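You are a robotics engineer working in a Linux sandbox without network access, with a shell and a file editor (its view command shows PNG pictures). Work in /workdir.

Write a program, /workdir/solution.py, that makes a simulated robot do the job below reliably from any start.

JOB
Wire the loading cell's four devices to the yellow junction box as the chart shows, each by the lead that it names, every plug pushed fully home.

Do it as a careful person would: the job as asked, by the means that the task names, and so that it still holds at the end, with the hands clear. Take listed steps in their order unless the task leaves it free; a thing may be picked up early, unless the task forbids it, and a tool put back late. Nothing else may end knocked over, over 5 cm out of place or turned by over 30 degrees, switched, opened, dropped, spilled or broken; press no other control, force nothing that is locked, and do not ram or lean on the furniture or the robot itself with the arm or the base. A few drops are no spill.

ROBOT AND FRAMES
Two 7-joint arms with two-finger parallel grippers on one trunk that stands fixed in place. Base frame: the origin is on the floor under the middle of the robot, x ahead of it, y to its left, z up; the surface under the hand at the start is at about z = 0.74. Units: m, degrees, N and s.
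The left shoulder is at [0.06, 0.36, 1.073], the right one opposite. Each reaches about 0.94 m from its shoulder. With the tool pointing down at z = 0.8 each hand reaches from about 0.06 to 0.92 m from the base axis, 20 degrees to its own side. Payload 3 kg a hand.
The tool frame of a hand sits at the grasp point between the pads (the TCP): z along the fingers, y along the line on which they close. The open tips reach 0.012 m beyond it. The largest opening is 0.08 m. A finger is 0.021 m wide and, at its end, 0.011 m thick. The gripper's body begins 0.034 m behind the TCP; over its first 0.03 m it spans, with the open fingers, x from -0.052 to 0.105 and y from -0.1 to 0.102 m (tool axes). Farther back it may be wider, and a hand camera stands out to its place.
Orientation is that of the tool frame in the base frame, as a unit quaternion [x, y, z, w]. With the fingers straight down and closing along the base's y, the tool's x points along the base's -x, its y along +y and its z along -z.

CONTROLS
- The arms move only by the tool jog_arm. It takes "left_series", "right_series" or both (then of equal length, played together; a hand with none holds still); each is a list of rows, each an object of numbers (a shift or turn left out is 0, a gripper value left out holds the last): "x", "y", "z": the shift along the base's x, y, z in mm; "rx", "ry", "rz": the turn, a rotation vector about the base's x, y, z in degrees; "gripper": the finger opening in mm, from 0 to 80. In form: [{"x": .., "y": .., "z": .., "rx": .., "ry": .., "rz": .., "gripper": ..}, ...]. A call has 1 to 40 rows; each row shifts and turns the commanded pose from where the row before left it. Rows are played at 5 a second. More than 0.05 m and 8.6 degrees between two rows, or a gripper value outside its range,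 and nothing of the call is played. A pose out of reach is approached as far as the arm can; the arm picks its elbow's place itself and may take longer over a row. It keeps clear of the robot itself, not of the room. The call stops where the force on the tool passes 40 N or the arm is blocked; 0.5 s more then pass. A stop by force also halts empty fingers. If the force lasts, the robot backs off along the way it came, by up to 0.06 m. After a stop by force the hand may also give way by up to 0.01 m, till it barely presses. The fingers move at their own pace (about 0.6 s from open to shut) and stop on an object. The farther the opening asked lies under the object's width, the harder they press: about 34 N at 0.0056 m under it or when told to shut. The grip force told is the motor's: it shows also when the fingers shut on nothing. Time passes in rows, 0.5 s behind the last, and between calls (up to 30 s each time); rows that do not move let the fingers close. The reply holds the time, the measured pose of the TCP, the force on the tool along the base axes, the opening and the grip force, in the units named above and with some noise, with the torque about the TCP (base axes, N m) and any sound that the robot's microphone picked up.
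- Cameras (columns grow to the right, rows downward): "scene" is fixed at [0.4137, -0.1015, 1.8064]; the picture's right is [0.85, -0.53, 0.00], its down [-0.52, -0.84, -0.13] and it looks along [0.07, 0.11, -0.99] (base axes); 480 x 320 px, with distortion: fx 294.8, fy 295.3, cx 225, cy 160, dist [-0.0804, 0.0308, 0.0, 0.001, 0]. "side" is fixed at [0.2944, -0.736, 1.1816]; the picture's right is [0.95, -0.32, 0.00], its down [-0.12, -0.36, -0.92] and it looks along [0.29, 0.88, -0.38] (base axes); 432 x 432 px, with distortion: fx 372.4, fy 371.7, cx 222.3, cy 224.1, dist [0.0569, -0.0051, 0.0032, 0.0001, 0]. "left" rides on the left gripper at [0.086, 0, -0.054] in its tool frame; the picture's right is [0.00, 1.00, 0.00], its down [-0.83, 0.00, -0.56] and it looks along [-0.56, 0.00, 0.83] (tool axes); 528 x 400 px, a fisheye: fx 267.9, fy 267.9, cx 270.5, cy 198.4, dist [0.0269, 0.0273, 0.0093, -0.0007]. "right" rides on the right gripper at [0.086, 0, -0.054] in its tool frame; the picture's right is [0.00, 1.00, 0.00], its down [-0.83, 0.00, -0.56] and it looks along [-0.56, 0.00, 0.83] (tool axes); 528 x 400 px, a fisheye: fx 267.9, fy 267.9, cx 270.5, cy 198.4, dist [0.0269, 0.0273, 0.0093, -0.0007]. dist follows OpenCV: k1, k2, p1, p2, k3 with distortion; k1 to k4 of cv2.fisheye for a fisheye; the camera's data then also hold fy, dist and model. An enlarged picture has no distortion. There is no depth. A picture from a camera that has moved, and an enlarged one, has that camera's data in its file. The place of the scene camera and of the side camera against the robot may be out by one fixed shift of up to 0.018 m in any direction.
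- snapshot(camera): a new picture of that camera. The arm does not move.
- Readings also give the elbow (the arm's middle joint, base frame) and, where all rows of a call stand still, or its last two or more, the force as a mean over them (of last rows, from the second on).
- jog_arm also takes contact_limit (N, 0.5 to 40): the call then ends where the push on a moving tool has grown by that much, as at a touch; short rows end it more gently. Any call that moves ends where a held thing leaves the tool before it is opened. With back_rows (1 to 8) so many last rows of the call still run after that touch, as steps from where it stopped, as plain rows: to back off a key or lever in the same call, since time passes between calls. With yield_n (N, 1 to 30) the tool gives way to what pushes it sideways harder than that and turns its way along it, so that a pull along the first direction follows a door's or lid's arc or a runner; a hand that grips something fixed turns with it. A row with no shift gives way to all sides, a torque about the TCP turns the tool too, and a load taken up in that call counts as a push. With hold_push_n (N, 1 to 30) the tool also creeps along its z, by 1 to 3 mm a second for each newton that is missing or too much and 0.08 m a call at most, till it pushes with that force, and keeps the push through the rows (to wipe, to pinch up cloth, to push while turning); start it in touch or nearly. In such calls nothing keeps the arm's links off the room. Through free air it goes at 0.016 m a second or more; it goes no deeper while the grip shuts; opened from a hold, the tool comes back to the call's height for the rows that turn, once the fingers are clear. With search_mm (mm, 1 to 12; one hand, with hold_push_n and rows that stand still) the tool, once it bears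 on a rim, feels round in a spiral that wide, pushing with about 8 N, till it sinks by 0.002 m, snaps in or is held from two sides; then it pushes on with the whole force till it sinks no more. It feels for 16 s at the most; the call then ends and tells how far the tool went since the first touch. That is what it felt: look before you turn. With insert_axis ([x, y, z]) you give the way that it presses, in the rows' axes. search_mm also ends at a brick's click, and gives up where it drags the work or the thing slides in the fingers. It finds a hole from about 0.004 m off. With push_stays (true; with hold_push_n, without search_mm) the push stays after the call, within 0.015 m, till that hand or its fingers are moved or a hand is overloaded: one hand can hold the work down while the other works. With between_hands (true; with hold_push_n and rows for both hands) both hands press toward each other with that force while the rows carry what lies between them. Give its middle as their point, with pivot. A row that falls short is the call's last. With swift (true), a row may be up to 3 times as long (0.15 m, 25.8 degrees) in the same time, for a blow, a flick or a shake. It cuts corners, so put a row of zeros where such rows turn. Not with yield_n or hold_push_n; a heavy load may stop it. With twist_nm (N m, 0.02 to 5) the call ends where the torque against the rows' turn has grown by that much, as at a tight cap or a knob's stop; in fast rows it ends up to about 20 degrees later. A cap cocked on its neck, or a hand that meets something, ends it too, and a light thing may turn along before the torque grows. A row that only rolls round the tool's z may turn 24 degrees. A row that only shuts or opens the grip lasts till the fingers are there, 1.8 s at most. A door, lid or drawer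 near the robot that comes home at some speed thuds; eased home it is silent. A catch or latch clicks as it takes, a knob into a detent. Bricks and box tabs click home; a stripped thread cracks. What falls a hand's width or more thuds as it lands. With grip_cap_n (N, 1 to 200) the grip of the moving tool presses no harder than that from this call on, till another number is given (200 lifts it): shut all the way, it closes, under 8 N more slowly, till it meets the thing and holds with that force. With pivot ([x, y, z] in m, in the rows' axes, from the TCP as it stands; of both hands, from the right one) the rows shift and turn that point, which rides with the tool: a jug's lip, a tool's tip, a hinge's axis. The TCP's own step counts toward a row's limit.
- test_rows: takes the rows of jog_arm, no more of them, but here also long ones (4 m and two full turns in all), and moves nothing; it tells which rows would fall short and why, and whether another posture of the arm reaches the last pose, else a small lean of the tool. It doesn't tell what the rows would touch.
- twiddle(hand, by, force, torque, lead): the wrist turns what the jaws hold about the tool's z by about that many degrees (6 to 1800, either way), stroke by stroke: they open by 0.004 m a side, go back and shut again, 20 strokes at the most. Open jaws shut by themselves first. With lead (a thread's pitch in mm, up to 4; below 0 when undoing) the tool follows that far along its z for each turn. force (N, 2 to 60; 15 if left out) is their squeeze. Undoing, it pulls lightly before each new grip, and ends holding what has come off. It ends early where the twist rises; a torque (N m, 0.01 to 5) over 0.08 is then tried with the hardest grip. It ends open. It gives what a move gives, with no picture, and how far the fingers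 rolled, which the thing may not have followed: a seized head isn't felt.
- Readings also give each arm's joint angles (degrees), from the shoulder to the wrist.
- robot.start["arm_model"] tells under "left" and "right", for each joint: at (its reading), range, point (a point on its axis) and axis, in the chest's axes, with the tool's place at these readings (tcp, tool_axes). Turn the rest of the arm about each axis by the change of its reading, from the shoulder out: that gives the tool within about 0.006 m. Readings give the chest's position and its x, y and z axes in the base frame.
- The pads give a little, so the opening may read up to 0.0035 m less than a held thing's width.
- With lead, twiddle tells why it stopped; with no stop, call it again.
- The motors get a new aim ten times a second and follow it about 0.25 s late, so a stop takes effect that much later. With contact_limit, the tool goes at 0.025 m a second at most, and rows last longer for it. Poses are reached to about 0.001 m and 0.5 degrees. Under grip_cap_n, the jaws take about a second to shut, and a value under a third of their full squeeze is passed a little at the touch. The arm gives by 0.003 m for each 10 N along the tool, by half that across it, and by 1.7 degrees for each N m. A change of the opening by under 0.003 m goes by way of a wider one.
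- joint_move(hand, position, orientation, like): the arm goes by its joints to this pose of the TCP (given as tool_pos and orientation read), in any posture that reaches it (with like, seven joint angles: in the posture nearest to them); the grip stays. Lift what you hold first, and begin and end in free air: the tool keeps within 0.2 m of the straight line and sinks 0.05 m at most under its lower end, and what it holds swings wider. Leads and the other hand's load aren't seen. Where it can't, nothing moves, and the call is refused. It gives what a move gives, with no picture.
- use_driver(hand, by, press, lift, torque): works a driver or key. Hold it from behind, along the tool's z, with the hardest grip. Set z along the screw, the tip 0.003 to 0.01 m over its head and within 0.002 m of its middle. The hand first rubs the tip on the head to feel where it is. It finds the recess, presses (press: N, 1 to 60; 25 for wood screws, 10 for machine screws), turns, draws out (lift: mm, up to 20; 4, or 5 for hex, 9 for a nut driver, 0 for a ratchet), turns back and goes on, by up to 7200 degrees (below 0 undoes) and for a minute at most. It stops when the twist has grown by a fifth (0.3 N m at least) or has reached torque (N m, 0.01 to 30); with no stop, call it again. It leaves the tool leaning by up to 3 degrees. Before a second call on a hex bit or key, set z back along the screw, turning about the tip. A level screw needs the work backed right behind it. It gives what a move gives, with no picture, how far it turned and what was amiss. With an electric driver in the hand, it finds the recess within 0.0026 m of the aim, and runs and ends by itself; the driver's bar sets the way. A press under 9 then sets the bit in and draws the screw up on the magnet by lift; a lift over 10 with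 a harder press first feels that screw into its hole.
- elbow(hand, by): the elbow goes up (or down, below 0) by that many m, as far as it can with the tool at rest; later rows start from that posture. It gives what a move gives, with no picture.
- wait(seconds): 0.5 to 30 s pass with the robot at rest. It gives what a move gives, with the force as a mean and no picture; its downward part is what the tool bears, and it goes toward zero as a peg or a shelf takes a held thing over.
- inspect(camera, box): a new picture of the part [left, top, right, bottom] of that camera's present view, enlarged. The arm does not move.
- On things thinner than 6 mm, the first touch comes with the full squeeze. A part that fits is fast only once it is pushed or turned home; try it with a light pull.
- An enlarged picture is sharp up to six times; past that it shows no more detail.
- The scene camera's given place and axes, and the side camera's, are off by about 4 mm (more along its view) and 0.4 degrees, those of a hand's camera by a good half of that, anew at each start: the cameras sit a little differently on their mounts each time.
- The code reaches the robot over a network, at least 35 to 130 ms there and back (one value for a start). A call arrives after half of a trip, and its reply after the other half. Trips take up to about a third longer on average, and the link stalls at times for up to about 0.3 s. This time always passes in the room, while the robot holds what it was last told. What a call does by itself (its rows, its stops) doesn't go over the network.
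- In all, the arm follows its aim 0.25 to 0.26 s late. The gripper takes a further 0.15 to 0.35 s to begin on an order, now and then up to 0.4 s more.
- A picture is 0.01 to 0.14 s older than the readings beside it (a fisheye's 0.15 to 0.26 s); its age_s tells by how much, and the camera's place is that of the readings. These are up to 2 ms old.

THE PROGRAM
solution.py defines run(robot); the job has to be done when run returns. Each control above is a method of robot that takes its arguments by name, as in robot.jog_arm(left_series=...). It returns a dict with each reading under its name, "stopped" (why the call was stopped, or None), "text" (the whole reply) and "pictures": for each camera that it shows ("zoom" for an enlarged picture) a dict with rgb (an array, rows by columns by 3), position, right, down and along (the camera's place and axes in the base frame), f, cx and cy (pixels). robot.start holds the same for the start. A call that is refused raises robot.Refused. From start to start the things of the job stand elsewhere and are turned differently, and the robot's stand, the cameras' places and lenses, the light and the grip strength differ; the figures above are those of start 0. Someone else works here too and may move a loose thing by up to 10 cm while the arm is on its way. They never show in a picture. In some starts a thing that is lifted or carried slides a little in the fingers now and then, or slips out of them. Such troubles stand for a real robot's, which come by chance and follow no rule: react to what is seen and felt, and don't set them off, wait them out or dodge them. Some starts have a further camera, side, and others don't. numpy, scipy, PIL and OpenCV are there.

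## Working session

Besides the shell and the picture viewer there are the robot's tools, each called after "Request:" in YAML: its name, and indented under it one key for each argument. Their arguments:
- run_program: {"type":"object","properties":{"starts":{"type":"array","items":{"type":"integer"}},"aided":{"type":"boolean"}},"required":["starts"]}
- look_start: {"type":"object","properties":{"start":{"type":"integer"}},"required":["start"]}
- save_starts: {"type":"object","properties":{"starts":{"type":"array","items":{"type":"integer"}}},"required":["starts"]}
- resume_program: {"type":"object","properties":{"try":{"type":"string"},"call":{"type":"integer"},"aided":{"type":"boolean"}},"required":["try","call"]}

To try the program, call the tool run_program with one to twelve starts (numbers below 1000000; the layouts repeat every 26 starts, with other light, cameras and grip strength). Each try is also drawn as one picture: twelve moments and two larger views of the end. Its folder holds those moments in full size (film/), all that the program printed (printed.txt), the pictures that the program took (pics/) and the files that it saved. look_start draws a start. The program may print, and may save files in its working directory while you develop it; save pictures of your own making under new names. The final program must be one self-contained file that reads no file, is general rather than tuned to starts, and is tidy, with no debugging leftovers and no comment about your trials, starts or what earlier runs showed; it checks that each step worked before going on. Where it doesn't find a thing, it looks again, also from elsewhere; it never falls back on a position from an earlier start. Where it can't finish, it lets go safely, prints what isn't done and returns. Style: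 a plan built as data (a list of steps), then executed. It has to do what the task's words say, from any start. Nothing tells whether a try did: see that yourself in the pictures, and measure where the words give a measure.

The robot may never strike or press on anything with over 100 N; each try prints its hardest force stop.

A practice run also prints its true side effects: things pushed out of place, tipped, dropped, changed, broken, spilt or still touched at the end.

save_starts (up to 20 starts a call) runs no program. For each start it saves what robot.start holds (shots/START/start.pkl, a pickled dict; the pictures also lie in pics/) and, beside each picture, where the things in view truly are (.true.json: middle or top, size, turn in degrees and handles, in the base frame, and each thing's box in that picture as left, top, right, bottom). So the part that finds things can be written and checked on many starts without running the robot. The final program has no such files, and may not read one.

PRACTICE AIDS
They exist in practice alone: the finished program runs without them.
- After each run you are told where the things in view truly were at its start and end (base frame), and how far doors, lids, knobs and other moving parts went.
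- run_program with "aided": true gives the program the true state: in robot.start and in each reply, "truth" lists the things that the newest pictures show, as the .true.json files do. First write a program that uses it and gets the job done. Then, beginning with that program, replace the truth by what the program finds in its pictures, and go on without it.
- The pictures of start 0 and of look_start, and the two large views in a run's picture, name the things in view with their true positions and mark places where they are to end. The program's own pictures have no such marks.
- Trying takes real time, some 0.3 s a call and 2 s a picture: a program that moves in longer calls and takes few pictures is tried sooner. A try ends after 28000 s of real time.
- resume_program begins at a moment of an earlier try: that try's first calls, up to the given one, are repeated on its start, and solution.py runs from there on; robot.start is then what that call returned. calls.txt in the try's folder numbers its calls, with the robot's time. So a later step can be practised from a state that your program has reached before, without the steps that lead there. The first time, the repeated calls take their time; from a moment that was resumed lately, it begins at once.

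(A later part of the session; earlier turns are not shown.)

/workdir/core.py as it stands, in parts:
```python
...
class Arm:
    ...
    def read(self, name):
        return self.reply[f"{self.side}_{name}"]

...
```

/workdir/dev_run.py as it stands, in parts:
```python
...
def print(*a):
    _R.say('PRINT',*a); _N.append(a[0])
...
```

```bash
cd /workdir && sed -n 1090,1500p core.py
```

```text
# From where the cameras map the table: back from the row of sockets, and aside from its middle.
OVERLOOKS = ((0.24, 0.26), (0.10, 0.16), (0.20, 0.46))


class Cell:
    """The robot with what it has seen and done in the cell."""

    def __init__(self, robot):
        self.robot = robot
        self.arms = [Arm(robot, side) for side in HANDS]
        self.sockets, self.chart, self.ways = {}, {}, {}
        self.wired, self.unsure = set(), set()
        self.maps, self.loose, self.layers, self.table_edge = [], [], frozenset(), None
        self.misses, self.laid, self.first_gaps = [], [], {}
        self.shifts, self.reseats = Counter(), Counter()

    @property
    def middle(self):
        """The middle of the box's row of ports."""
        return (self.sockets["port 1"].centre + self.sockets[f"port {PORTS}"].centre) / 2

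    def blocks(self):
        return [block for name, socket in self.sockets.items() for block in blocks_of(socket, name in self.wired)]

    def open_sockets(self, lead):
        return [name for name in self.chart if self.chart[name] == lead and name not in self.wired]

    def ends(self, lead):
        """The lead's plugs as far as they are known, wired or loose."""
        wired = [self.sockets[name] for name in self.wired if self.chart[name] == lead]
        return [Plug(lead, s.centre, s.axis) for s in wired] + [plug for plug in self.loose if plug.lead == lead]

    def park(self, arm):
        place = np.array([0.42, 0.48 * HANDS[arm.side], 1.05])
        if np.linalg.norm(arm.place - place) > 0.02:
            arm.move(place, stance())

    def go(self, arm, *poses, **options):
        """Moves one arm through free air, with the other out of its way."""
        for other in self.arms:
            if other is not arm:
                self.park(other)
        return arm.follow(poses, rest=2, **options)

    def survey(self):
        """Finds the sockets, reads the chart and works out how each socket can be reached."""
        views = []
        for x, y, z, lean in LOOKOUTS:
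            travel({arm: [([x, y * HANDS[arm.side], z], stance(0, lean))] for arm in self.arms}, opening=0.08, rest=2)
            views += [(arm, arm.look(np.r_[arm.place[:2] + [0.25, 0], SOCKET_Z], 0.3)) for arm in self.arms]
            self.sockets = find_sockets([view for _, view in views])
            if len(self.sockets) == PORTS + len(DEVICES):
                break
        else:
            raise Setback("the junction box and the four devices were not all found")
        self.measure_sockets(views)
        self.read_chart()
        self.ways = {name: ways_into(self.sockets[name], self.sockets.values(), self.arms) for name in self.chart}

    def measure_sockets(self, views):
        """Looks at the sockets from several sides, which also tells how each camera sits on its mount."""
        row = sorted(self.sockets.values(), key=lambda socket: socket.centre[1])
        for arm in self.arms:
            own = row[::-HANDS[arm.side]][:len(row) // 2]
            target = (own[0].centre + own[-1].centre) / 2
            for yaw, lean, distance in ((-30, 25, 0.3), (0, -5, 0.3), (30, 25, 0.3), (0, 22, 0.24)):
                self.go(arm, arm.within_reach(*arm.viewpoint(target, distance, yaw * HANDS[arm.side], lean, 3)))
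                views.append((arm, arm.look(target, 0.18)))
        rims = [(arm, view, socket, trace_rim(view, socket, DISC_R, 0.4 * PORT_PITCH))
                for arm, view in views for socket in row if view.holds(socket.centre, 5)]
        mounts = adjust_sockets(self.sockets, [(arm.side, view, socket.name, view.project(rim[1]))
                                               for arm, view, socket, rim in rims if rim])
        for arm in self.arms:
            arm.mount = mounts[arm.side]

    def read_chart(self):
        """Looks at the chart from place after place, until two readings agree."""
        readings = []
        for aside, arm in itertools.product((0.0, 0.1, -0.1), self.arms[::-1]):
            target = self.middle + [0.17, aside, 0.09]
            self.go(arm, arm.viewpoint(target, 0.54, -12 * HANDS[arm.side], 30, 4))
            self.chart = read_chart(arm.look(target, 0.36)) or {}
            if self.chart and self.chart in readings:
                return
            readings.append(self.chart)
        self.chart = {}
        raise Setback("the chart could not be read")

    def map_table(self, view, centre, radius, cell):
        near = self.table_edge or self.middle[0] - 0.42
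        low, high = np.array(centre[:2]) - radius, np.array(centre[:2]) + radius
        low[0], high[0] = max(low[0], near), min(high[0], self.middle[0] + 0.08)
        return TableMap(view, low, high, cell, self.blocks())

    def map_at(self, place):
        """The map that shows this place from most nearly above."""
        return min(self.maps, key=lambda table: apart(table.view.place, place) - table.at(table.seen, [place])[0])

    def look_over(self):
        """Maps the table and lists the loose plugs, looking from more places while some are missing."""
        self.maps, turn = [], stance(0, -15)
        for back, aside in OVERLOOKS:
            eyes = {arm: np.r_[self.middle[:2] + [-back, aside * HANDS[arm.side]], TABLE_Z + 0.4] for arm in self.arms}
            paths = {arm: [arm.within_reach(eye - turn.apply(arm.eye), turn)] for arm, eye in eyes.items()}
            travel(paths, opening=0.08, rest=2)
            for arm, eye in eyes.items():
                arm.straighten(*paths[arm][0])
                centre = np.array([self.middle[0] - 0.16, eye[1], TABLE_Z])
                self.maps.append(self.map_table(arm.look(centre, 0.35), centre, 0.4, 0.00125))
            self.table_edge = self.table_edge or max(table.places(table.seen)[:, 0].min() for table in self.maps)
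            sightings = [Plug(p.lead, p.nose, p.axis, p.score - 0.5 * apart(p.nose, table.view.place))
                         for table in self.maps for p in table.plugs]
            self.loose = [plug for lead in LEADS for plug in
                          [p for p in distinct(sightings) if p.lead == lead][:len(self.open_sockets(lead))]]
            if len(self.loose) == len(self.chart) - len(self.wired):
                break
        for lead in set(self.chart.values()):
            if len(self.ends(lead)) < 2:
                self.loose += self.lost_end(lead)
        self.layers = self.find_layers()

    def courses(self, end, *further_maps):
        """Marks along a lead from this plug's nose on, as each map shows it; one map carries on where another ends."""
        courses, count = [], round((PLUG_LENGTH + CABLE_LENGTH) / MARK_PITCH)
        for table in (*further_maps, *self.maps):
            barrel = end.nose - np.outer(np.arange(0, PLUG_LENGTH + 0.002, MARK_PITCH), end.axis)
            marks = [Mark(table, place, end.yaw + 180)
                     for place in table.view.on_plane(table.view.project(barrel), UP * LIE_Z, UP)]
            if table.view.holds(end.tail):
                marks += table.cable(end.lead, marks[-1], count - len(marks))
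                for other in self.maps:
                    if other.shows(end.lead, marks[-1].place):
                        marks += other.cable(end.lead, marks[-1], count - len(marks))
                courses.append(marks)
        return courses

    def lost_end(self, lead):
        """A stand-in, with no score, for a plug that is not seen: it lies where the cable goes out of sight."""
        starts = self.ends(lead) or [Plug(lead, np.r_[spot, LIE_Z] + PLUG_LENGTH * heading(yaw), heading(yaw))
                                     for table in self.maps for yaw in (0, 90, 180, 270)
                                     for spot in spread_out(table.places(table.leads[lead]), 0.08)]
        marks = max((marks for start in starts for marks in self.courses(start)), key=len, default=[])
        return [Plug(lead, mark.place + PLUG_LENGTH * heading(mark.yaw), heading(mark.yaw)) for mark in marks[18:][-1:]]

    def find_layers(self):
        """The pairs of leads of which the first lies over the second."""
        marks = {lead: [mark for end in self.ends(lead) for marks in self.courses(end) for mark in marks
                        if mark.table.at(mark.table.seen, [mark.place])[0]] for lead in LEADS}
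        return frozenset((a, b) for a, b in itertools.permutations(LEADS, 2) if lies_over(marks[a], marks[b]) > 0)

    def look_closely(self, arm, plug):
        """A fine map round the plug and the plug as it lies now; its score is nought if it is not seen."""
        centre = (plug.middle + plug.tail) / 2
        place = np.array([min(centre[0] + 0.036, self.middle[0] - 0.01), centre[1], TABLE_Z + 0.17])
        self.go(arm, arm.within_reach(place, stance()), opening=0.08)
        table = self.map_table(arm.look(centre, 0.1), centre, 0.11, 0.0007)
        near = [p for p in table.plugs if p.lead == plug.lead and apart(p.middle, plug.middle) < 0.07]
        if not near:
            return table, Plug(plug.lead, plug.nose, plug.axis)
        rough = min(near, key=lambda p: apart(p.middle, plug.middle))
        fitted = fit_lying(table.view, rough, 0.01)
        return table, fitted if fitted.score > 0.45 else rough

    def partner(self, plug):
        """The other plug of the lead that this loose one belongs to, if it is known."""
        ends = sorted(self.ends(plug.lead), key=lambda end: apart(end.nose, plug.nose) + end.raised)
        return ends[1] if len(ends) > 1 else None

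    def usable(self, holds, table):
        """The holds that leave the hand room, with what the map shows to be in their way."""
        blocks = self.blocks()
        holds = [hold for hold in holds if hold.cost < np.inf and hold.place[0] > self.table_edge + 0.012
                 and clearance(blocks, hold.place, hold.turn, hold.opening) > 0.003]
        for hold in holds:
            near = 0.018 if hold.on_cable else 0.008
            hold.cost += MISS_COST * sum(apart(hold.place, at) < near and hold.arm in arms for at, arms in self.misses)
            hold.crowd = table.in_the_way(hold)
        return holds

    def plug_grips(self, plug, table):
        return self.usable([hold for arm in self.arms for hold in plug_holds(arm, plug)], table)

    def cable_grips(self, plug, table):
        """Holds on the cable behind the plug, which is followed from the plug and from the lead's other end."""
        partner = self.partner(plug)
        farthest = (0.75 if not plug.score or partner and partner.raised else 0.45) * LEAD_LENGTH
        spots = [(mark, mark.yaw, LEAD_LENGTH - k * MARK_PITCH, 2.0)
                 for marks in (self.courses(partner) if partner else ()) for k, mark in enumerate(marks)]
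        if plug.score or not partner:
            spots += [(mark, mark.yaw + 180, k * MARK_PITCH, 0.0)
                      for marks in self.courses(plug, table) for k, mark in enumerate(marks)]
        return [hold for mark, yaw, back, doubt in spots[::2]
                if PLUG_LENGTH + 0.014 < back < farthest and mark.table.shows(plug.lead, mark.place)
                for hold in self.usable(cable_holds(self.arms, plug.lead, mark.place, yaw, back,
                                                    doubt + 0.5 * (mark.table is not table)), mark.table)]

    def drag_path(self, hold, plug, socket):
        """The poses through which a held cable is dragged to free its plug, as far as there is room.

        It is drawn back along itself. If the plug hangs over the table's edge, the cable is swung round
        the wired end toward the plug's socket instead, which hauls it up.
        """
        partner, blocks = self.partner(plug), self.blocks()
        if partner and partner.raised and not plug.score and plug.tail[0] < self.table_edge + 0.015:
            start, radius = bearing(hold.place - partner.tail), apart(hold.place, partner.tail)
            swing = wrap(100 * np.sign(socket.centre[1] - partner.nose[1]) - start)
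            poses = [(partner.tail + 0.025 * UP + (0.94 - 0.2 * t) * radius * heading(start + t * swing),
                      stance(hold.yaw + t * swing, hold.lean)) for t in np.linspace(0, 1, 12)]
        else:
            poses = [(hold.place + 0.004 * UP - length * hold.plug.axis, hold.turn)
                     for length in np.arange(0.01, min(hold.back, 0.095), 0.01)]

        def has_room(pose):
            return (pose[0][0] > self.table_edge + 0.012 and strain(hold.arm, *pose) < np.inf
                    and clearance(blocks, *pose, RELEASE_OPENING) > 0.003)

        return [(hold.place + 0.004 * UP, hold.turn), *itertools.takewhile(has_room, poses)]

    def free_spot(self, arm, plug, socket, held, turn, farthest=np.inf):
        """The cost of the best place to lay a plug that is bound for the socket, and the hand's place for it.

        If it can be helped, the hand does not go beyond x = farthest, and a lead is not laid twice in one place.
        """
        partner = self.partner(plug)
        anchor = partner.nose if partner else socket.centre
        leash = 0.85 * (LEAD_LENGTH - PLUG_LENGTH - np.linalg.norm(held.nose))
        ways = [way for way in self.ways[socket.name] if not way.blockers & self.wired]
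        above = [end for lead in LEADS if (lead, plug.lead) in self.layers for end in self.ends(lead)]
        spots = [(np.inf, None)]
        for x, y in grid(self.middle[0] - np.arange(0.07, 0.23, 0.03), anchor[1] + np.arange(-0.27, 0.28, 0.02)):
            laid = Plug(plug.lead, np.array([x, y, LIE_Z]), turn.apply(held.axis))
            place = laid.nose - turn.apply(held.nose)
            onward = min((way.cost + strain(way.arm, laid.tail + 0.008 * UP, stance(0, way.lean)) for way in ways),
                         default=np.inf)
            swapped = (y - anchor[1]) * (plug.nose[1] - anchor[1]) < 0
            cost = (strain(arm, place, turn) + onward + unrest(abs(y - anchor[1])) + 2 * swapped
                    + len(between(plug.nose, laid.nose, above)) + 20 * max(place[0] - farthest, 0)
                    + 30 * max(apart(laid.nose, anchor) - 0.28, apart(place, anchor) - leash, 0)
                    + 3 * apart(laid.nose, plug.nose) + 2 * (apart(laid.nose, plug.nose) < 0.025)
                    + sum(other.lead == plug.lead and apart(laid.nose, other.nose) < 0.045 for other in self.laid))
            if cost < min(spot[0] for spot in spots) and place[0] > self.table_edge + 0.01:
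                spots.append((cost + 40 * self.map_at(laid.middle).litter(laid), place))
        return min(spots, key=lambda spot: spot[0])


# ---------------------------------------------------------------- the plan

# Costs that steer the order of the work; a plain pick and push costs next to nothing.
SHIFT_COST, CROWD_COST, COVER_COST, MISS_COST, TWIST_COST, TANGLE_COST = 4.0, 6.5, 3.5, 5.0, 5.0, 6.0


@dataclass
class Step:
    action: str
    socket: str
    plug: Plug = None


def between(a, b, plugs):
    """The plugs that lie between two places, along the row of sockets."""
    return [plug for plug in plugs if (plug.nose[1] - a[1]) * (plug.nose[1] - b[1]) < 0]


def unrest(gap):
    """The cost of leaving a loose plug this far beside its lead's other one: it springs away or is dragged."""
    return 25 * max(0.1 - gap, 0) + 4 * max(gap - 0.24, 0)


def trailing(other, plug, socket):
    """Roughly where a lead's other plug comes to lie when this one is taken to the socket."""
    side = 1 if other.nose[1] > plug.nose[1] else -1
    gap = np.clip(side * (other.nose[1] - socket.centre[1]), 0.12, 0.35)
    swing = max(gap - 0.13, 0) / 0.24
    return Plug(plug.lead, np.array([other.nose[0] - 0.04 * swing, socket.centre[1] + side * gap, LIE_Z]),
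                heading(75 * side * swing))


def cable_course(a, b):
    """Roughly where the cable between two plugs comes to lie, as a curve of its length."""
    t, pull = np.linspace(0, 1, 60)[:, None], np.arange(0.02, 0.3, 0.01)[:, None, None]
    curves = ((1 - t) ** 3 * a.tail + 3 * t * (1 - t) ** 2 * (a.tail - pull * a.axis)
              + 3 * t ** 2 * (1 - t) * (b.tail - pull * b.axis) + t ** 3 * b.tail)
    lengths = np.linalg.norm(np.diff(curves, axis=1), axis=2).sum(1)
    return np.vstack([curves[np.abs(lengths - CABLE_LENGTH).argmin()], a.middle, b.middle])


def best_grip(holds, ways, wired, moved=frozenset()):
    """The cheapest hold and way that go together, after their cost."""
    return min(((way.cost + hold.cost + hold.crowding(moved), hold, way)
                for way in ways if not way.blockers & wired
                for hold in holds if hold.arm is way.arm and hold.lean == way.lean),
               key=lambda option: option[0], default=(np.inf, None, None))


def shift_cost(cell, lead):
    return SHIFT_COST + 1.5 * cell.shifts[lead]


class Planner:
    """Finds the order of work that keeps the leads most out of each other's way.

    A stage of the work is the set of loose plugs that have been placed, each with the name of its socket,
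    and the layers: the pairs of leads of which the first lies over the second.
    """

    def __init__(self, cell):
        self.cell = cell
        self.holds = {plug: cell.plug_grips(plug, cell.map_at(plug.middle)) for plug in cell.loose}
        self.spans = {lead: sorted(cell.sockets[name].centre[1] for name in cell.chart if cell.chart[name] == lead)
                      for lead in set(cell.chart.values())}

    @functools.cache
    def poses(self, lead, placed):
        """Where each of a lead's plugs is once these of them are placed."""
        poses = {end: end for end in self.cell.ends(lead)}
        for plug, name in placed:
            poses.update({end: trailing(end, plug, self.cell.sockets[name]) for end in poses if not poses[end].raised})
            poses[plug] = Plug(lead, self.cell.sockets[name].centre, self.cell.sockets[name].axis)
        return poses

    @functools.cache
    def cover(self, pose, lead, placed):
        """How likely the lead is to lie across a plug in this pose."""
        ends = self.poses(lead, placed).values()
        distance = np.linalg.norm((cable_course(*ends) - pose.middle)[:, :2], axis=1).min() if len(ends) == 2 else 1
        return np.exp(-(distance / 0.035) ** 2)

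    @functools.cache
    def bars(self, name, hold):
        """Whether a plug in this socket leaves the hand no room for the hold."""
        return clearance(blocks_of(self.cell.sockets[name], True), hold.place, hold.turn, hold.opening) <= 0.003

    @functools.cache
    def handling(self, plug, name, wired, moved):
        holds = [hold for hold in self.holds[plug] if not any(self.bars(other, hold) for other in wired)]
        return best_grip(holds, self.cell.ways[name], wired, moved)[0]

    def urgency(self, plug, placed):
        """The cost of letting a plug wait. One that offers no hold has to be drawn out while its cable is free."""
        return 0.2 * bool(placed) + (0.0 if self.holds[plug] else 5 / (1 + self.cell.shifts[plug.lead]))

    @functools.cache
    def own_trouble(self, plug, name, placed):
        """The cost of what the move does to the lead itself: swapping its ends twists it into a loop."""
        poses, centre = self.poses(plug.lead, placed), self.cell.sockets[name].centre
        cost = apart(poses[plug].nose, centre)
        for other in (pose for end, pose in poses.items() if end is not plug and not pose.raised):
            lie = other.nose[1] - poses[plug].nose[1]
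            swapped = lie * (np.mean(self.spans[plug.lead]) - centre[1]) < 0
            cost += TWIST_COST * swapped * min(abs(lie) / 0.1, 1) + unrest(np.sign(lie) * (other.nose[1] - centre[1]))
        return cost

    @functools.cache
    def passing(self, plug, name, placed, lead, its_placed, under):
        """The cost of what the move does to another lead, and whether it leaves the plug's lead on top of that.

        A lead that crosses under another winds round it if it is carried over one of that lead's ends.
        """
        poses, others = self.poses(plug.lead, placed), self.poses(lead, its_placed).values()
        passed = between(poses[plug].nose, self.cell.sockets[name].centre, others)
        cost = sum(0.2 if end.raised else 0.4 for end in passed)
        cost += under * (bool(passed) + sum(0.5 for end in others if not end.raised))
        if under and passed and len(poses) == 2 and len(between(*(end.nose for end in poses.values()), others)) == 1:
            spans = self.spans[lead], self.spans[plug.lead]
            return cost + TANGLE_COST + 30 * max(max(map(min, spans)) - min(map(max, spans)), 0), False
        return cost, bool(passed)

    @functools.cache
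    def best(self, placed, layers):
        """The cost and the steps of the best way on from a stage."""
        cell, options = self.cell, []
        own = {lead: frozenset(pair for pair in placed if pair[0].lead == lead) for lead in self.spans}
        wired, moved = frozenset(cell.wired | {name for _, name in placed}), frozenset(p.lead for p, _ in placed)
        loose = [plug for plug in cell.loose if plug not in dict(placed)]
        for plug in loose:
            others = [lead for lead in self.spans if lead != plug.lead]
            pose = self.poses(plug.lead, own[plug.lead])[plug]
            covered = sum(self.cover(pose, lead, own[lead]) for lead in others if own[lead] or own[plug.lead])
            waiting = sum(self.urgency(other, own[other.lead]) for other in loose if other.lead != plug.lead)
            for name in (name for name in cell.open_sockets(plug.lead) if name not in wired):
                direct, shifted, after = self.handling(plug, name, wired, moved), shift_cost(cell, plug.lead), layers
                cost = min(direct, shifted) + COVER_COST * covered + self.own_trouble(plug, name, own[plug.lead]) + waiting
                for lead in others:
                    trouble, on_top = self.passing(plug, name, own[plug.lead], lead, own[lead], (lead, plug.lead) in layers)
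                    cost += trouble
                    after = after - {(lead, plug.lead)} | {(plug.lead, lead)} if on_top else after
                steps = [Step("shift", name, plug)] * bool(direct > shifted) + [Step("connect", name, plug), Step("check", name)]
                later_cost, later_steps = self.best(placed | {(plug, name)}, after)
                options.append((cost + later_cost, steps + later_steps))
        return min(options, key=lambda option: option[0], default=(0.0, []))


def build_plan(cell):
    """All that is left to do, as things lie now. It ends with a last look at every plug.

    Sockets that are in doubt come first, and all are in doubt once a plug has been heard to pop out.
    """
    def checks(names):
        return [Step("check", name) for name in sorted(names, key=lambda name: cell.sockets[name].centre[1])]

    for arm in cell.arms:
        if arm.heard_pop:
            cell.unsure |= cell.wired
            arm.heard_pop = False
    if cell.unsure:
        return checks(cell.unsure)
    if len(cell.wired) < len(cell.chart):
        cell.look_over()
    else:
        cell.loose = []
    wiring = Planner(cell).best(frozenset(), cell.layers)[1]
```

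```bash
cd /workdir && sed -n 1500,1830p core.py
```

```text
    wiring = Planner(cell).best(frozenset(), cell.layers)[1]
    return wiring + checks(cell.wired | {step.socket for step in wiring})


# ---------------------------------------------------------------- handling

SAFE_Z = TABLE_Z + 0.165
# How far a plug that is home may seem to stand off its socket, and how much that may seem to grow.
MOST_GAP, MOST_CREEP = 0.0019, 0.0009


def miss(cell, hold, why, arms=None):
    """Notes that a hold does not work, for these arms or for both, so that another is tried next time."""
    cell.misses.append((hold.place, arms or cell.arms))
    return Setback(f"the {hold.plug.lead} lead {why}")


def hover(cell, hold):
    """Brings the open fingers over the hold, in a posture that leaves the joints room to go on.

    The elbow is swung aside first, or the wrist might turn over as the hand leans.
    """
    arm, above = hold.arm, np.r_[hold.place[:2], SAFE_Z]

    def descend():
        poses = [(above, hold.turn), (hold.place + 0.055 * UP, hold.turn)]
        return arm.reaches(poses + [(hold.place, hold.turn)]) and arm.follow(poses, rest=2)

    cell.go(arm, arm.within_reach(above, stance()), opening=hold.opening)
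    arm.set_elbow(0.2)
    if not descend() or arm.shoulder_wound:
        high = arm.within_reach(above + 0.13 * UP, stance())
        arm.follow([(np.r_[arm.aim[:2], SAFE_Z], arm.aim_turn), high])
        arm.set_posture(*high, ELBOW_OUT)
        if not descend():
            raise miss(cell, hold, "is out of the hand's reach", [arm])


def sight_cable(cell, hold):
    """The hold once more, for the cable and its neighbours as they are seen from just above."""
    table = cell.map_table(hold.arm.look(hold.place, 0.045), hold.place, 0.045, 0.0005)
    spot, yaw = table.best_straddle(hold)
    reverse = abs(wrap(hold.yaw - hold.plug.yaw)) > 90
    return hold_at(hold.arm, hold.plug.lead, spot, yaw + 180 * reverse, hold.back, hold.lean, hold.opening, 0.0, reverse)


def sight_plug(cell, hold, plug):
    """The hold once more, for the plug as it is seen from just above it when it lies still."""
    twist = wrap(hold.yaw - plug.yaw)
    for _ in range(8):
        seen = fit_lying(hold.arm.look(plug.middle, 0.045), plug, 0.007)
        if seen.score < 0.4:
            break
        if apart(seen.middle, plug.middle) < 0.003:
            return hold_at(hold.arm, plug.lead, seen.nose - hold.back * seen.axis, seen.yaw + twist,
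                           hold.back, hold.lean, hold.opening, 0.0)
        plug = seen
    raise miss(cell, hold, "does not lie as it was seen")


def pick(cell, hold, plug):
    """Grips the plug or its cable and checks that the fingers have shut on it."""
    arm = hold.arm
    hover(cell, hold)
    hold = sight_cable(cell, hold) if hold.on_cable else sight_plug(cell, hold, plug)
    descent = [(hold.place + height * UP, hold.turn) for height in (0.035, 0.004, 0.0025, 0.001, 0.0)]
    if not arm.follow(descent, step=0.004, contact_limit=5):
        if arm.place[2] > hold.place[2] + 0.0025:
            raise miss(cell, hold, "has something under the fingers")
        arm.move(arm.place + 0.0005 * UP)
    arm.grip(0.0)
    if not (0.002 < arm.read("opening") < 0.0075 if hold.on_cable else 0.0115 < arm.read("opening") < 0.0155):
        raise miss(cell, hold, "was not gripped")
    arm.held = hold.held


def check_grip(arm):
    if arm.read("opening") < 0.002 or arm.reply["stopped"]:
        raise Setback(f"the {arm.held.lead} lead slipped or was held back")


def carry(cell, arm, place, turn):
    """Takes the held plug along the row of sockets: low and gently, but over the plugs that are wired."""
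    start, start_turn, blocks = arm.aim, arm.aim_turn, cell.blocks()
    low, high = sorted((start[1], place[1]))
    last_end = len(cell.open_sockets(arm.held.lead)) == 1
    spans = [[end.nose[1] for end in cell.ends(lead) if end.raised] for lead in LEADS]
    over = any(span and min(span) < high + 0.03 and max(span) > low - 0.03 for span in spans)
    height = TABLE_Z + (0.065 + np.linalg.norm(arm.held.nose) if over else 0.04)
    swing = (turn * start_turn.inv()).as_rotvec()
    for offing in (0.06, 0.08, 0.1, 0.13, 0.16):
        a, b = (np.array([min(p[0], cell.middle[0] - offing), p[1], height]) for p in (start, place))
        if all(clearance(blocks, a + t * (b - a), Rotation.from_rotvec(t * swing) * start_turn, 0.016) > 0.008
               for t in np.linspace(0, 1, 20)):
            break
    poses = [(np.r_[start[:2], height], start_turn), (a, start_turn), (b, turn), (np.r_[place[:2], height], turn), (place, turn)]
    arrived = arm.follow(poses, step=0.014 if last_end else 0.008, rest=2)
    check_grip(arm)
    if not arrived:
        raise Setback(f"the {arm.held.lead} plug could not be taken all the way")


def release(arm, away):
    """Opens the fingers a little and draws them off along this way."""
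    arm.held = None
    arm.grip(RELEASE_OPENING)
    arm.move(arm.aim + 0.035 * unit(away), step=0.015)
    arm.move(np.r_[arm.aim[:2], max(SAFE_Z, arm.aim[2])])


def lay_down(cell, arm, place, turn):
    carry(cell, arm, place + 0.012 * UP, turn)
    if not arm.move(place + 0.0015 * UP, turn, step=0.004, contact_limit=3):
        arm.move(arm.place + 0.001 * UP)
    release(arm, UP)


def shift(cell, step):
    """Lays a plug that cannot be taken to its socket as it lies in a place from where it can."""
    socket = cell.sockets[step.socket]
    nearer = max(cell.arms, key=lambda arm: arm.spare_reach(step.plug.tail, stance()))
    table, plug = cell.look_closely(nearer, step.plug)
    step.plug.nose, step.plug.axis, step.plug.score = plug.nose, plug.axis, plug.score
    grips = cell.plug_grips(plug, table)
    if best_grip(grips, cell.ways[socket.name], cell.wired)[0] <= shift_cost(cell, plug.lead):
        return False
    grips += cell.cable_grips(plug, table)
    options = []
    for arm in cell.arms:
        for hold in sorted((hold for hold in grips if hold.arm is arm), key=lambda h: h.cost + h.crowding())[:1]:
            drag = cell.drag_path(hold, plug, socket) if hold.on_cable else []
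            turn = stance(np.clip(hold.yaw - hold.plug.yaw, -85, 85), hold.lean)
            cost, place = cell.free_spot(arm, plug, socket, hold.held, turn, drag[-1][0][0] if drag else np.inf)
            if drag and (hold.back > 0.11 or cost > 8):
                cost, place = 10 - 20 * apart(drag[-1][0], hold.place), None
            options.append((hold.cost + hold.crowding() + cost, hold, drag, place, turn))
    cell.shifts[plug.lead] += 1
    cost, hold, drag, place, turn = min(options, key=lambda option: option[0], default=(np.inf,) * 5)
    if cost == np.inf:
        raise Setback(f"the {plug.lead} lead offers no hold")
    pick(cell, hold, plug)
    if drag:
        hold.arm.follow(drag, step=0.006)
        check_grip(hold.arm)
    if place is None:
        release(hold.arm, UP)
        return True
    lay_down(cell, hold.arm, place, turn)
    laid = hold.held.moved(turn, place)
    cell.laid.append(laid)
    step.plug.nose, step.plug.axis = laid.nose, laid.axis
    return False


def square(cell, way, socket):
    """The tool's turn that points the held plug into the socket, as far as the hand has room for it."""
    held, blocks = way.arm.held, cell.blocks()
    swing = Rotation.align_vectors([socket.axis], [way.turn.apply(held.axis)])[0].as_rotvec(degrees=True)
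    for share in (1.0, 0.7, 0.4, 0.0):
        turn = Rotation.from_rotvec(share * swing, degrees=True) * way.turn
        place = socket.centre - turn.apply(held.nose)
        if ((1 - share) * np.linalg.norm(swing) < 7 and clearance(blocks, place, turn, RELEASE_OPENING) > -0.001
                and way.arm.spare_reach(place, turn) > 0.012):
            return turn
    raise Setback(f"the {held.lead} plug sits badly in the fingers")


def before(way, socket, turn):
    """The pose that has the held plug a little short of the socket and low, so that the camera sees both."""
    return socket.centre - 0.03 * socket.axis - 0.01 * way.roll.apply(UP) - turn.apply(way.arm.held.nose), turn


def line_up(cell, way, socket):
    """The pose that has the held plug home, from a picture of both the plug and the hole."""
    arm, level = way.arm, stance(0, way.lean)
    for _ in range(4):
        view = arm.look(socket.centre - 0.035 * socket.axis, 0.025)
        to_level = level * arm.turn.inv()
        seen = fit_gripped(view.moved(to_level, -to_level.apply(arm.place)), arm.held.moved(level, 0))
        depth = (seen.nose - seen.axis * seen.nose[0] / seen.axis[0])[2]
        if seen.score < 0.5 or depth < LIE_Z - grip_height(way.lean) - 0.0042:
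            raise Setback(f"the {arm.held.lead} plug sits badly in the fingers")
        arm.held = seen.moved(level.inv(), 0)
        turn, hole = square(cell, way, socket), trace_rim(view, socket, HOLE_R)
        place, _ = before(way, socket, turn)
        if hole and (turn * arm.turn.inv()).magnitude() < 0.06:
            break
        arm.move(place, turn, step=0.008, rest=2)
    pin = arm.held.nose + 0.5 * PIN_LENGTH * arm.held.axis
    return (hole[0] if hole else socket.centre) + 0.5 * PIN_LENGTH * socket.axis - turn.apply(pin), turn


def push_home(cell, way, socket):
    """Pushes the held plug in till it snaps home and lets go. After two vain tries it feels for the hole."""
    arm = way.arm
    for attempt in range(3):
        home, turn = line_up(cell, way, socket)
        ready = home - (PIN_LENGTH + 0.004) * socket.axis
        cell.unsure.add(socket.name)
        arm.move(ready, turn, step=0.008, rest=1)
        if attempt < 2:
            arm.follow([(ready, turn), (home + 0.007 * socket.axis, turn)], step=0.002, contact_limit=17)
        else:
            arm.move(arm.aim, rest=2, hold_push_n=16, search_mm=4, insert_axis=socket.axis.tolist())
        if arm.heard("snap"):
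            cell.first_gaps.pop(socket.name, None)
            release(arm, way.roll.apply(UP) - 0.4 * socket.axis)
            return
        arm.follow([(home - 0.02 * socket.axis, turn), before(way, socket, turn)], step=0.005, rest=2)
        check_grip(arm)
    raise Setback(f"the {arm.held.lead} plug did not go into {socket.name}")


def connect(cell, step):
    """Takes a loose plug to its socket and pushes it home."""
    socket, ways = cell.sockets[step.socket], cell.ways[step.socket]
    _, hold, _ = best_grip(cell.plug_grips(step.plug, cell.map_at(step.plug.middle)), ways, cell.wired)
    arm = hold.arm if hold else max(cell.arms, key=lambda arm: arm.spare_reach(step.plug.tail, stance()))
    table, plug = cell.look_closely(arm, step.plug)
    cost, hold, way = best_grip(cell.plug_grips(plug, table), ways, cell.wired)
    if cost > shift_cost(cell, plug.lead):
        cell.misses += [(hold.place, cell.arms) for hold in plug_holds(arm, step.plug)[::5]]
        raise Setback(f"the {plug.lead} plug cannot be taken as it lies")
    pick(cell, hold, plug)
    try:
        carry(cell, way.arm, *before(way, socket, way.turn))
        push_home(cell, way, socket)
    except Setback:
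        way.cost += 0.6
        raise
    return False


def inspect_socket(cell, socket):
    """The plug that is in the socket as seen from above, and how far it stands off."""
    place = socket.centre - 0.08 * socket.axis + 0.12 * UP
    arm = max(cell.arms, key=lambda arm: arm.spare_reach(place, stance()) + 0.3 * (apart(arm.place, place) < 0.08))
    for aside in (0.0, 0.04, -0.04):
        cell.go(arm, arm.within_reach(place + [0, aside, 0], stance()), opening=0.08)
        view = arm.look(socket.centre - 0.015 * socket.axis, 0.035)
        plug = fit_seated(view, socket, cell.chart[socket.name])
        if plug.score > 0.42:
            gap = seat_gap(view, socket, plug)
            return Plug(plug.lead, socket.centre - gap * plug.axis, plug.axis), gap
    raise Setback(f"there is no plug in {socket.name}")


def reseat(cell, socket, plug):
    """Takes hold of a plug that is only part of the way in, draws it out and pushes it home anew."""
    way = min(cell.ways[socket.name], key=lambda way: (len(way.blockers & cell.wired), way.cost))
    arm, held = way.arm, well_held(plug.lead, way.lean)
    place = plug.middle - way.turn.apply(held.middle)
    above = place + 0.035 * unit(way.roll.apply(UP) - 0.4 * socket.axis)
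    cell.go(arm, (np.r_[above[:2], SAFE_Z], way.turn), (above, way.turn), opening=0.026)
    arm.move(place, way.turn, step=0.004, contact_limit=5)
    arm.grip(0.0)
    arm.held = held
    arm.follow([(place - 0.015 * socket.axis, way.turn), before(way, socket, way.turn)], step=0.005, rest=2)
    check_grip(arm)
    push_home(cell, way, socket)


def check(cell, step):
    """Makes sure that the socket holds its plug fully home, and that it has not crept out since it snapped in."""
    socket, last_in_doubt = cell.sockets[step.socket], cell.unsure == {step.socket}
    cell.wired.discard(socket.name)
    cell.unsure.discard(socket.name)
    plug, gap = inspect_socket(cell, socket)
    creep = gap - cell.first_gaps.setdefault(socket.name, gap)
    if creep > MOST_CREEP or gap > MOST_GAP + 0.0005 * cell.reseats[socket.name]:
        cell.reseats[socket.name] += 1
        cell.unsure.add(socket.name)
        reseat(cell, socket, plug)
        raise Setback(f"the plug in {socket.name} was not home")
    cell.wired.add(socket.name)
    return last_in_doubt


def let_go(cell, step):
    """After a setback: lays down what a hand still holds and lifts both hands clear."""
    for arm in cell.arms:
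        if arm.held and arm.read("opening") > 0.002:
            turn = stance(0, 14)
            _, place = cell.free_spot(arm, arm.held.moved(arm.turn, arm.place), cell.sockets[step.socket], arm.held, turn)
            try:
                if place is not None:
                    lay_down(cell, arm, np.r_[place[:2], grip_height(14) + 0.012], turn)
            except Setback:
                pass
        if arm.held or arm.place[2] < SAFE_Z - 0.02:
            release(arm, UP - 0.2 * heading(0))


# ---------------------------------------------------------------- the job

# Each action tells whether it has moved the leads so that the plan has to be drawn up anew.
ACTIONS = {"shift": shift, "connect": connect, "check": check}
MOST_PLANS = 50


def execute(cell, plan):
    """Works through the plan till a step calls for a new one. Tells whether it came to the end."""
    for step in plan:
        try:
            if ACTIONS[step.action](cell, step):
                return False
        except (Setback, cell.robot.Refused) as setback:
            print(f"{step.action} for {step.socket}: {setback}")
            let_go(cell, step)
            return False
    return True


def run(robot):
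    cell = Cell(robot)
    try:
        cell.survey()
        for _ in range(MOST_PLANS):
            if execute(cell, build_plan(cell)):
                break
    except Setback as setback:
        print(f"Nothing is wired: {setback}.")
    for arm in cell.arms:
        cell.park(arm)
    for name in sorted(set(cell.chart) - cell.wired):
        print(f"Not done: the {cell.chart[name]} lead is not home in {name}.")
    if cell.chart and len(cell.wired) == len(cell.chart):
        print("All four devices are wired as the chart shows.")
```

```bash
cd /workdir && cp core.py core_v033.py && for f in src/*.py; do awk -v f=$f 'length($0)>120{print f":"NR": ("length($0)") "$0}' $f; done; cat ed.py; cat build.py; python3 - <<'E'
import ast,re
src=open('core.py').read()
t=ast.parse(src)
names=set()
for n in ast.walk(t):
    if isinstance(n,(ast.FunctionDef,ast.ClassDef)): names.add(n.name)
for n in t.body:
    if isinstance(n,ast.Assign):
        for x in n.targets:
            for y in ast.walk(x):
                if isinstance(y,ast.Name): names.add(y.id)
    if isinstance(n,(ast.Import,ast.ImportFrom)):
        for a in n.names: names.add(a.asname or a.name)
for n in ast.walk(t):
    if isinstance(n,ast.Attribute) and isinstance(n.ctx,ast.Store): names.add(n.attr)
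for k in sorted(names):
    c=len(re.findall(r'\b'+re.escape(k)+r'\b',src))
    if c<2: print('unused?',k,c)
# unused args/locals
for f in ast.walk(t):
    if isinstance(f,ast.FunctionDef):
        loads={x.id for x in ast.walk(f) if isinstance(x,ast.Name) and isinstance(x.ctx,ast.Load)}
        stores={x.id for x in ast.walk(f) if isinstance(x,ast.Name) and isinstance(x.ctx,ast.Store)}|{a.arg for a in f.args.args}
        u=stores-loads-{'_','self'}
        if u: print(f.name,u)
E
```

```text
src/c_the_chart.py:16: (121)     for k, font, stroke in itertools.product(range(PORTS), (cv2.FONT_HERSHEY_SIMPLEX, cv2.FONT_HERSHEY_DUPLEX), (9, 14)):
src/c_the_chart.py:50: (121)         return view.sample(square + np.reshape(across, (-1, 1, 1)) * down + np.reshape(along, (1, -1, 1)) * left) / paper
src/d_plug.py:166: (122)     """How far a plug stands off its socket: its nut's back rim is measured against the upper rim of the socket's disc."""
src/f_leads.py:61: (122)             off = ndimage.binary_opening((count < 0.3 * seen) & (seen * self.cell > 0.1), np.ones(int(0.025 / self.cell)))
src/n_holds.py:103: (128)         if cost < np.inf and all(clearance(blocks_of(other, False), place, turn, RELEASE_OPENING) > 0.002 for other in sockets):
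src/p_plan.py:139: (123)                 cost = min(direct, shifted) + COVER_COST * covered + self.own_trouble(plug, name, own[plug.lead]) + waiting
src/p_plan.py:141: (124)                     trouble, on_top = self.passing(plug, name, own[plug.lead], lead, own[lead], (lead, plug.lead) in layers)
src/p_plan.py:144: (129)                 steps = [Step("shift", name, plug)] * bool(direct > shifted) + [Step("connect", name, plug), Step("check", name)]
src/q_actions.py:42: (121)     return hold_at(hold.arm, hold.plug.lead, spot, yaw + 180 * reverse, hold.back, hold.lean, hold.opening, 0.0, reverse)
src/q_actions.py:94: (129)     poses = [(np.r_[start[:2], height], start_turn), (a, start_turn), (b, turn), (np.r_[place[:2], height], turn), (place, turn)]
src/q_actions.py:282: (122)             _, place = cell.free_spot(arm, arm.held.moved(arm.turn, arm.place), cell.sockets[step.socket], arm.held, turn)
def sub(f,a,b,n=1):
    f='src/'+f; s=open(f).read(); assert s.count(a)==n,(f,a,s.count(a)); open(f,'w').write(s.replace(a,b))
import glob,sys,os
parts=sorted(glob.glob('/workdir/src/[a-y]_*.py'))
s=''.join(open(p).read() for p in parts)
open('/workdir/core.py','w').write(s)
extra=''.join(open(p).read() for p in sys.argv[1:])
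if sys.argv[1:]: open('/workdir/solution.py','w').write(s+extra)
```

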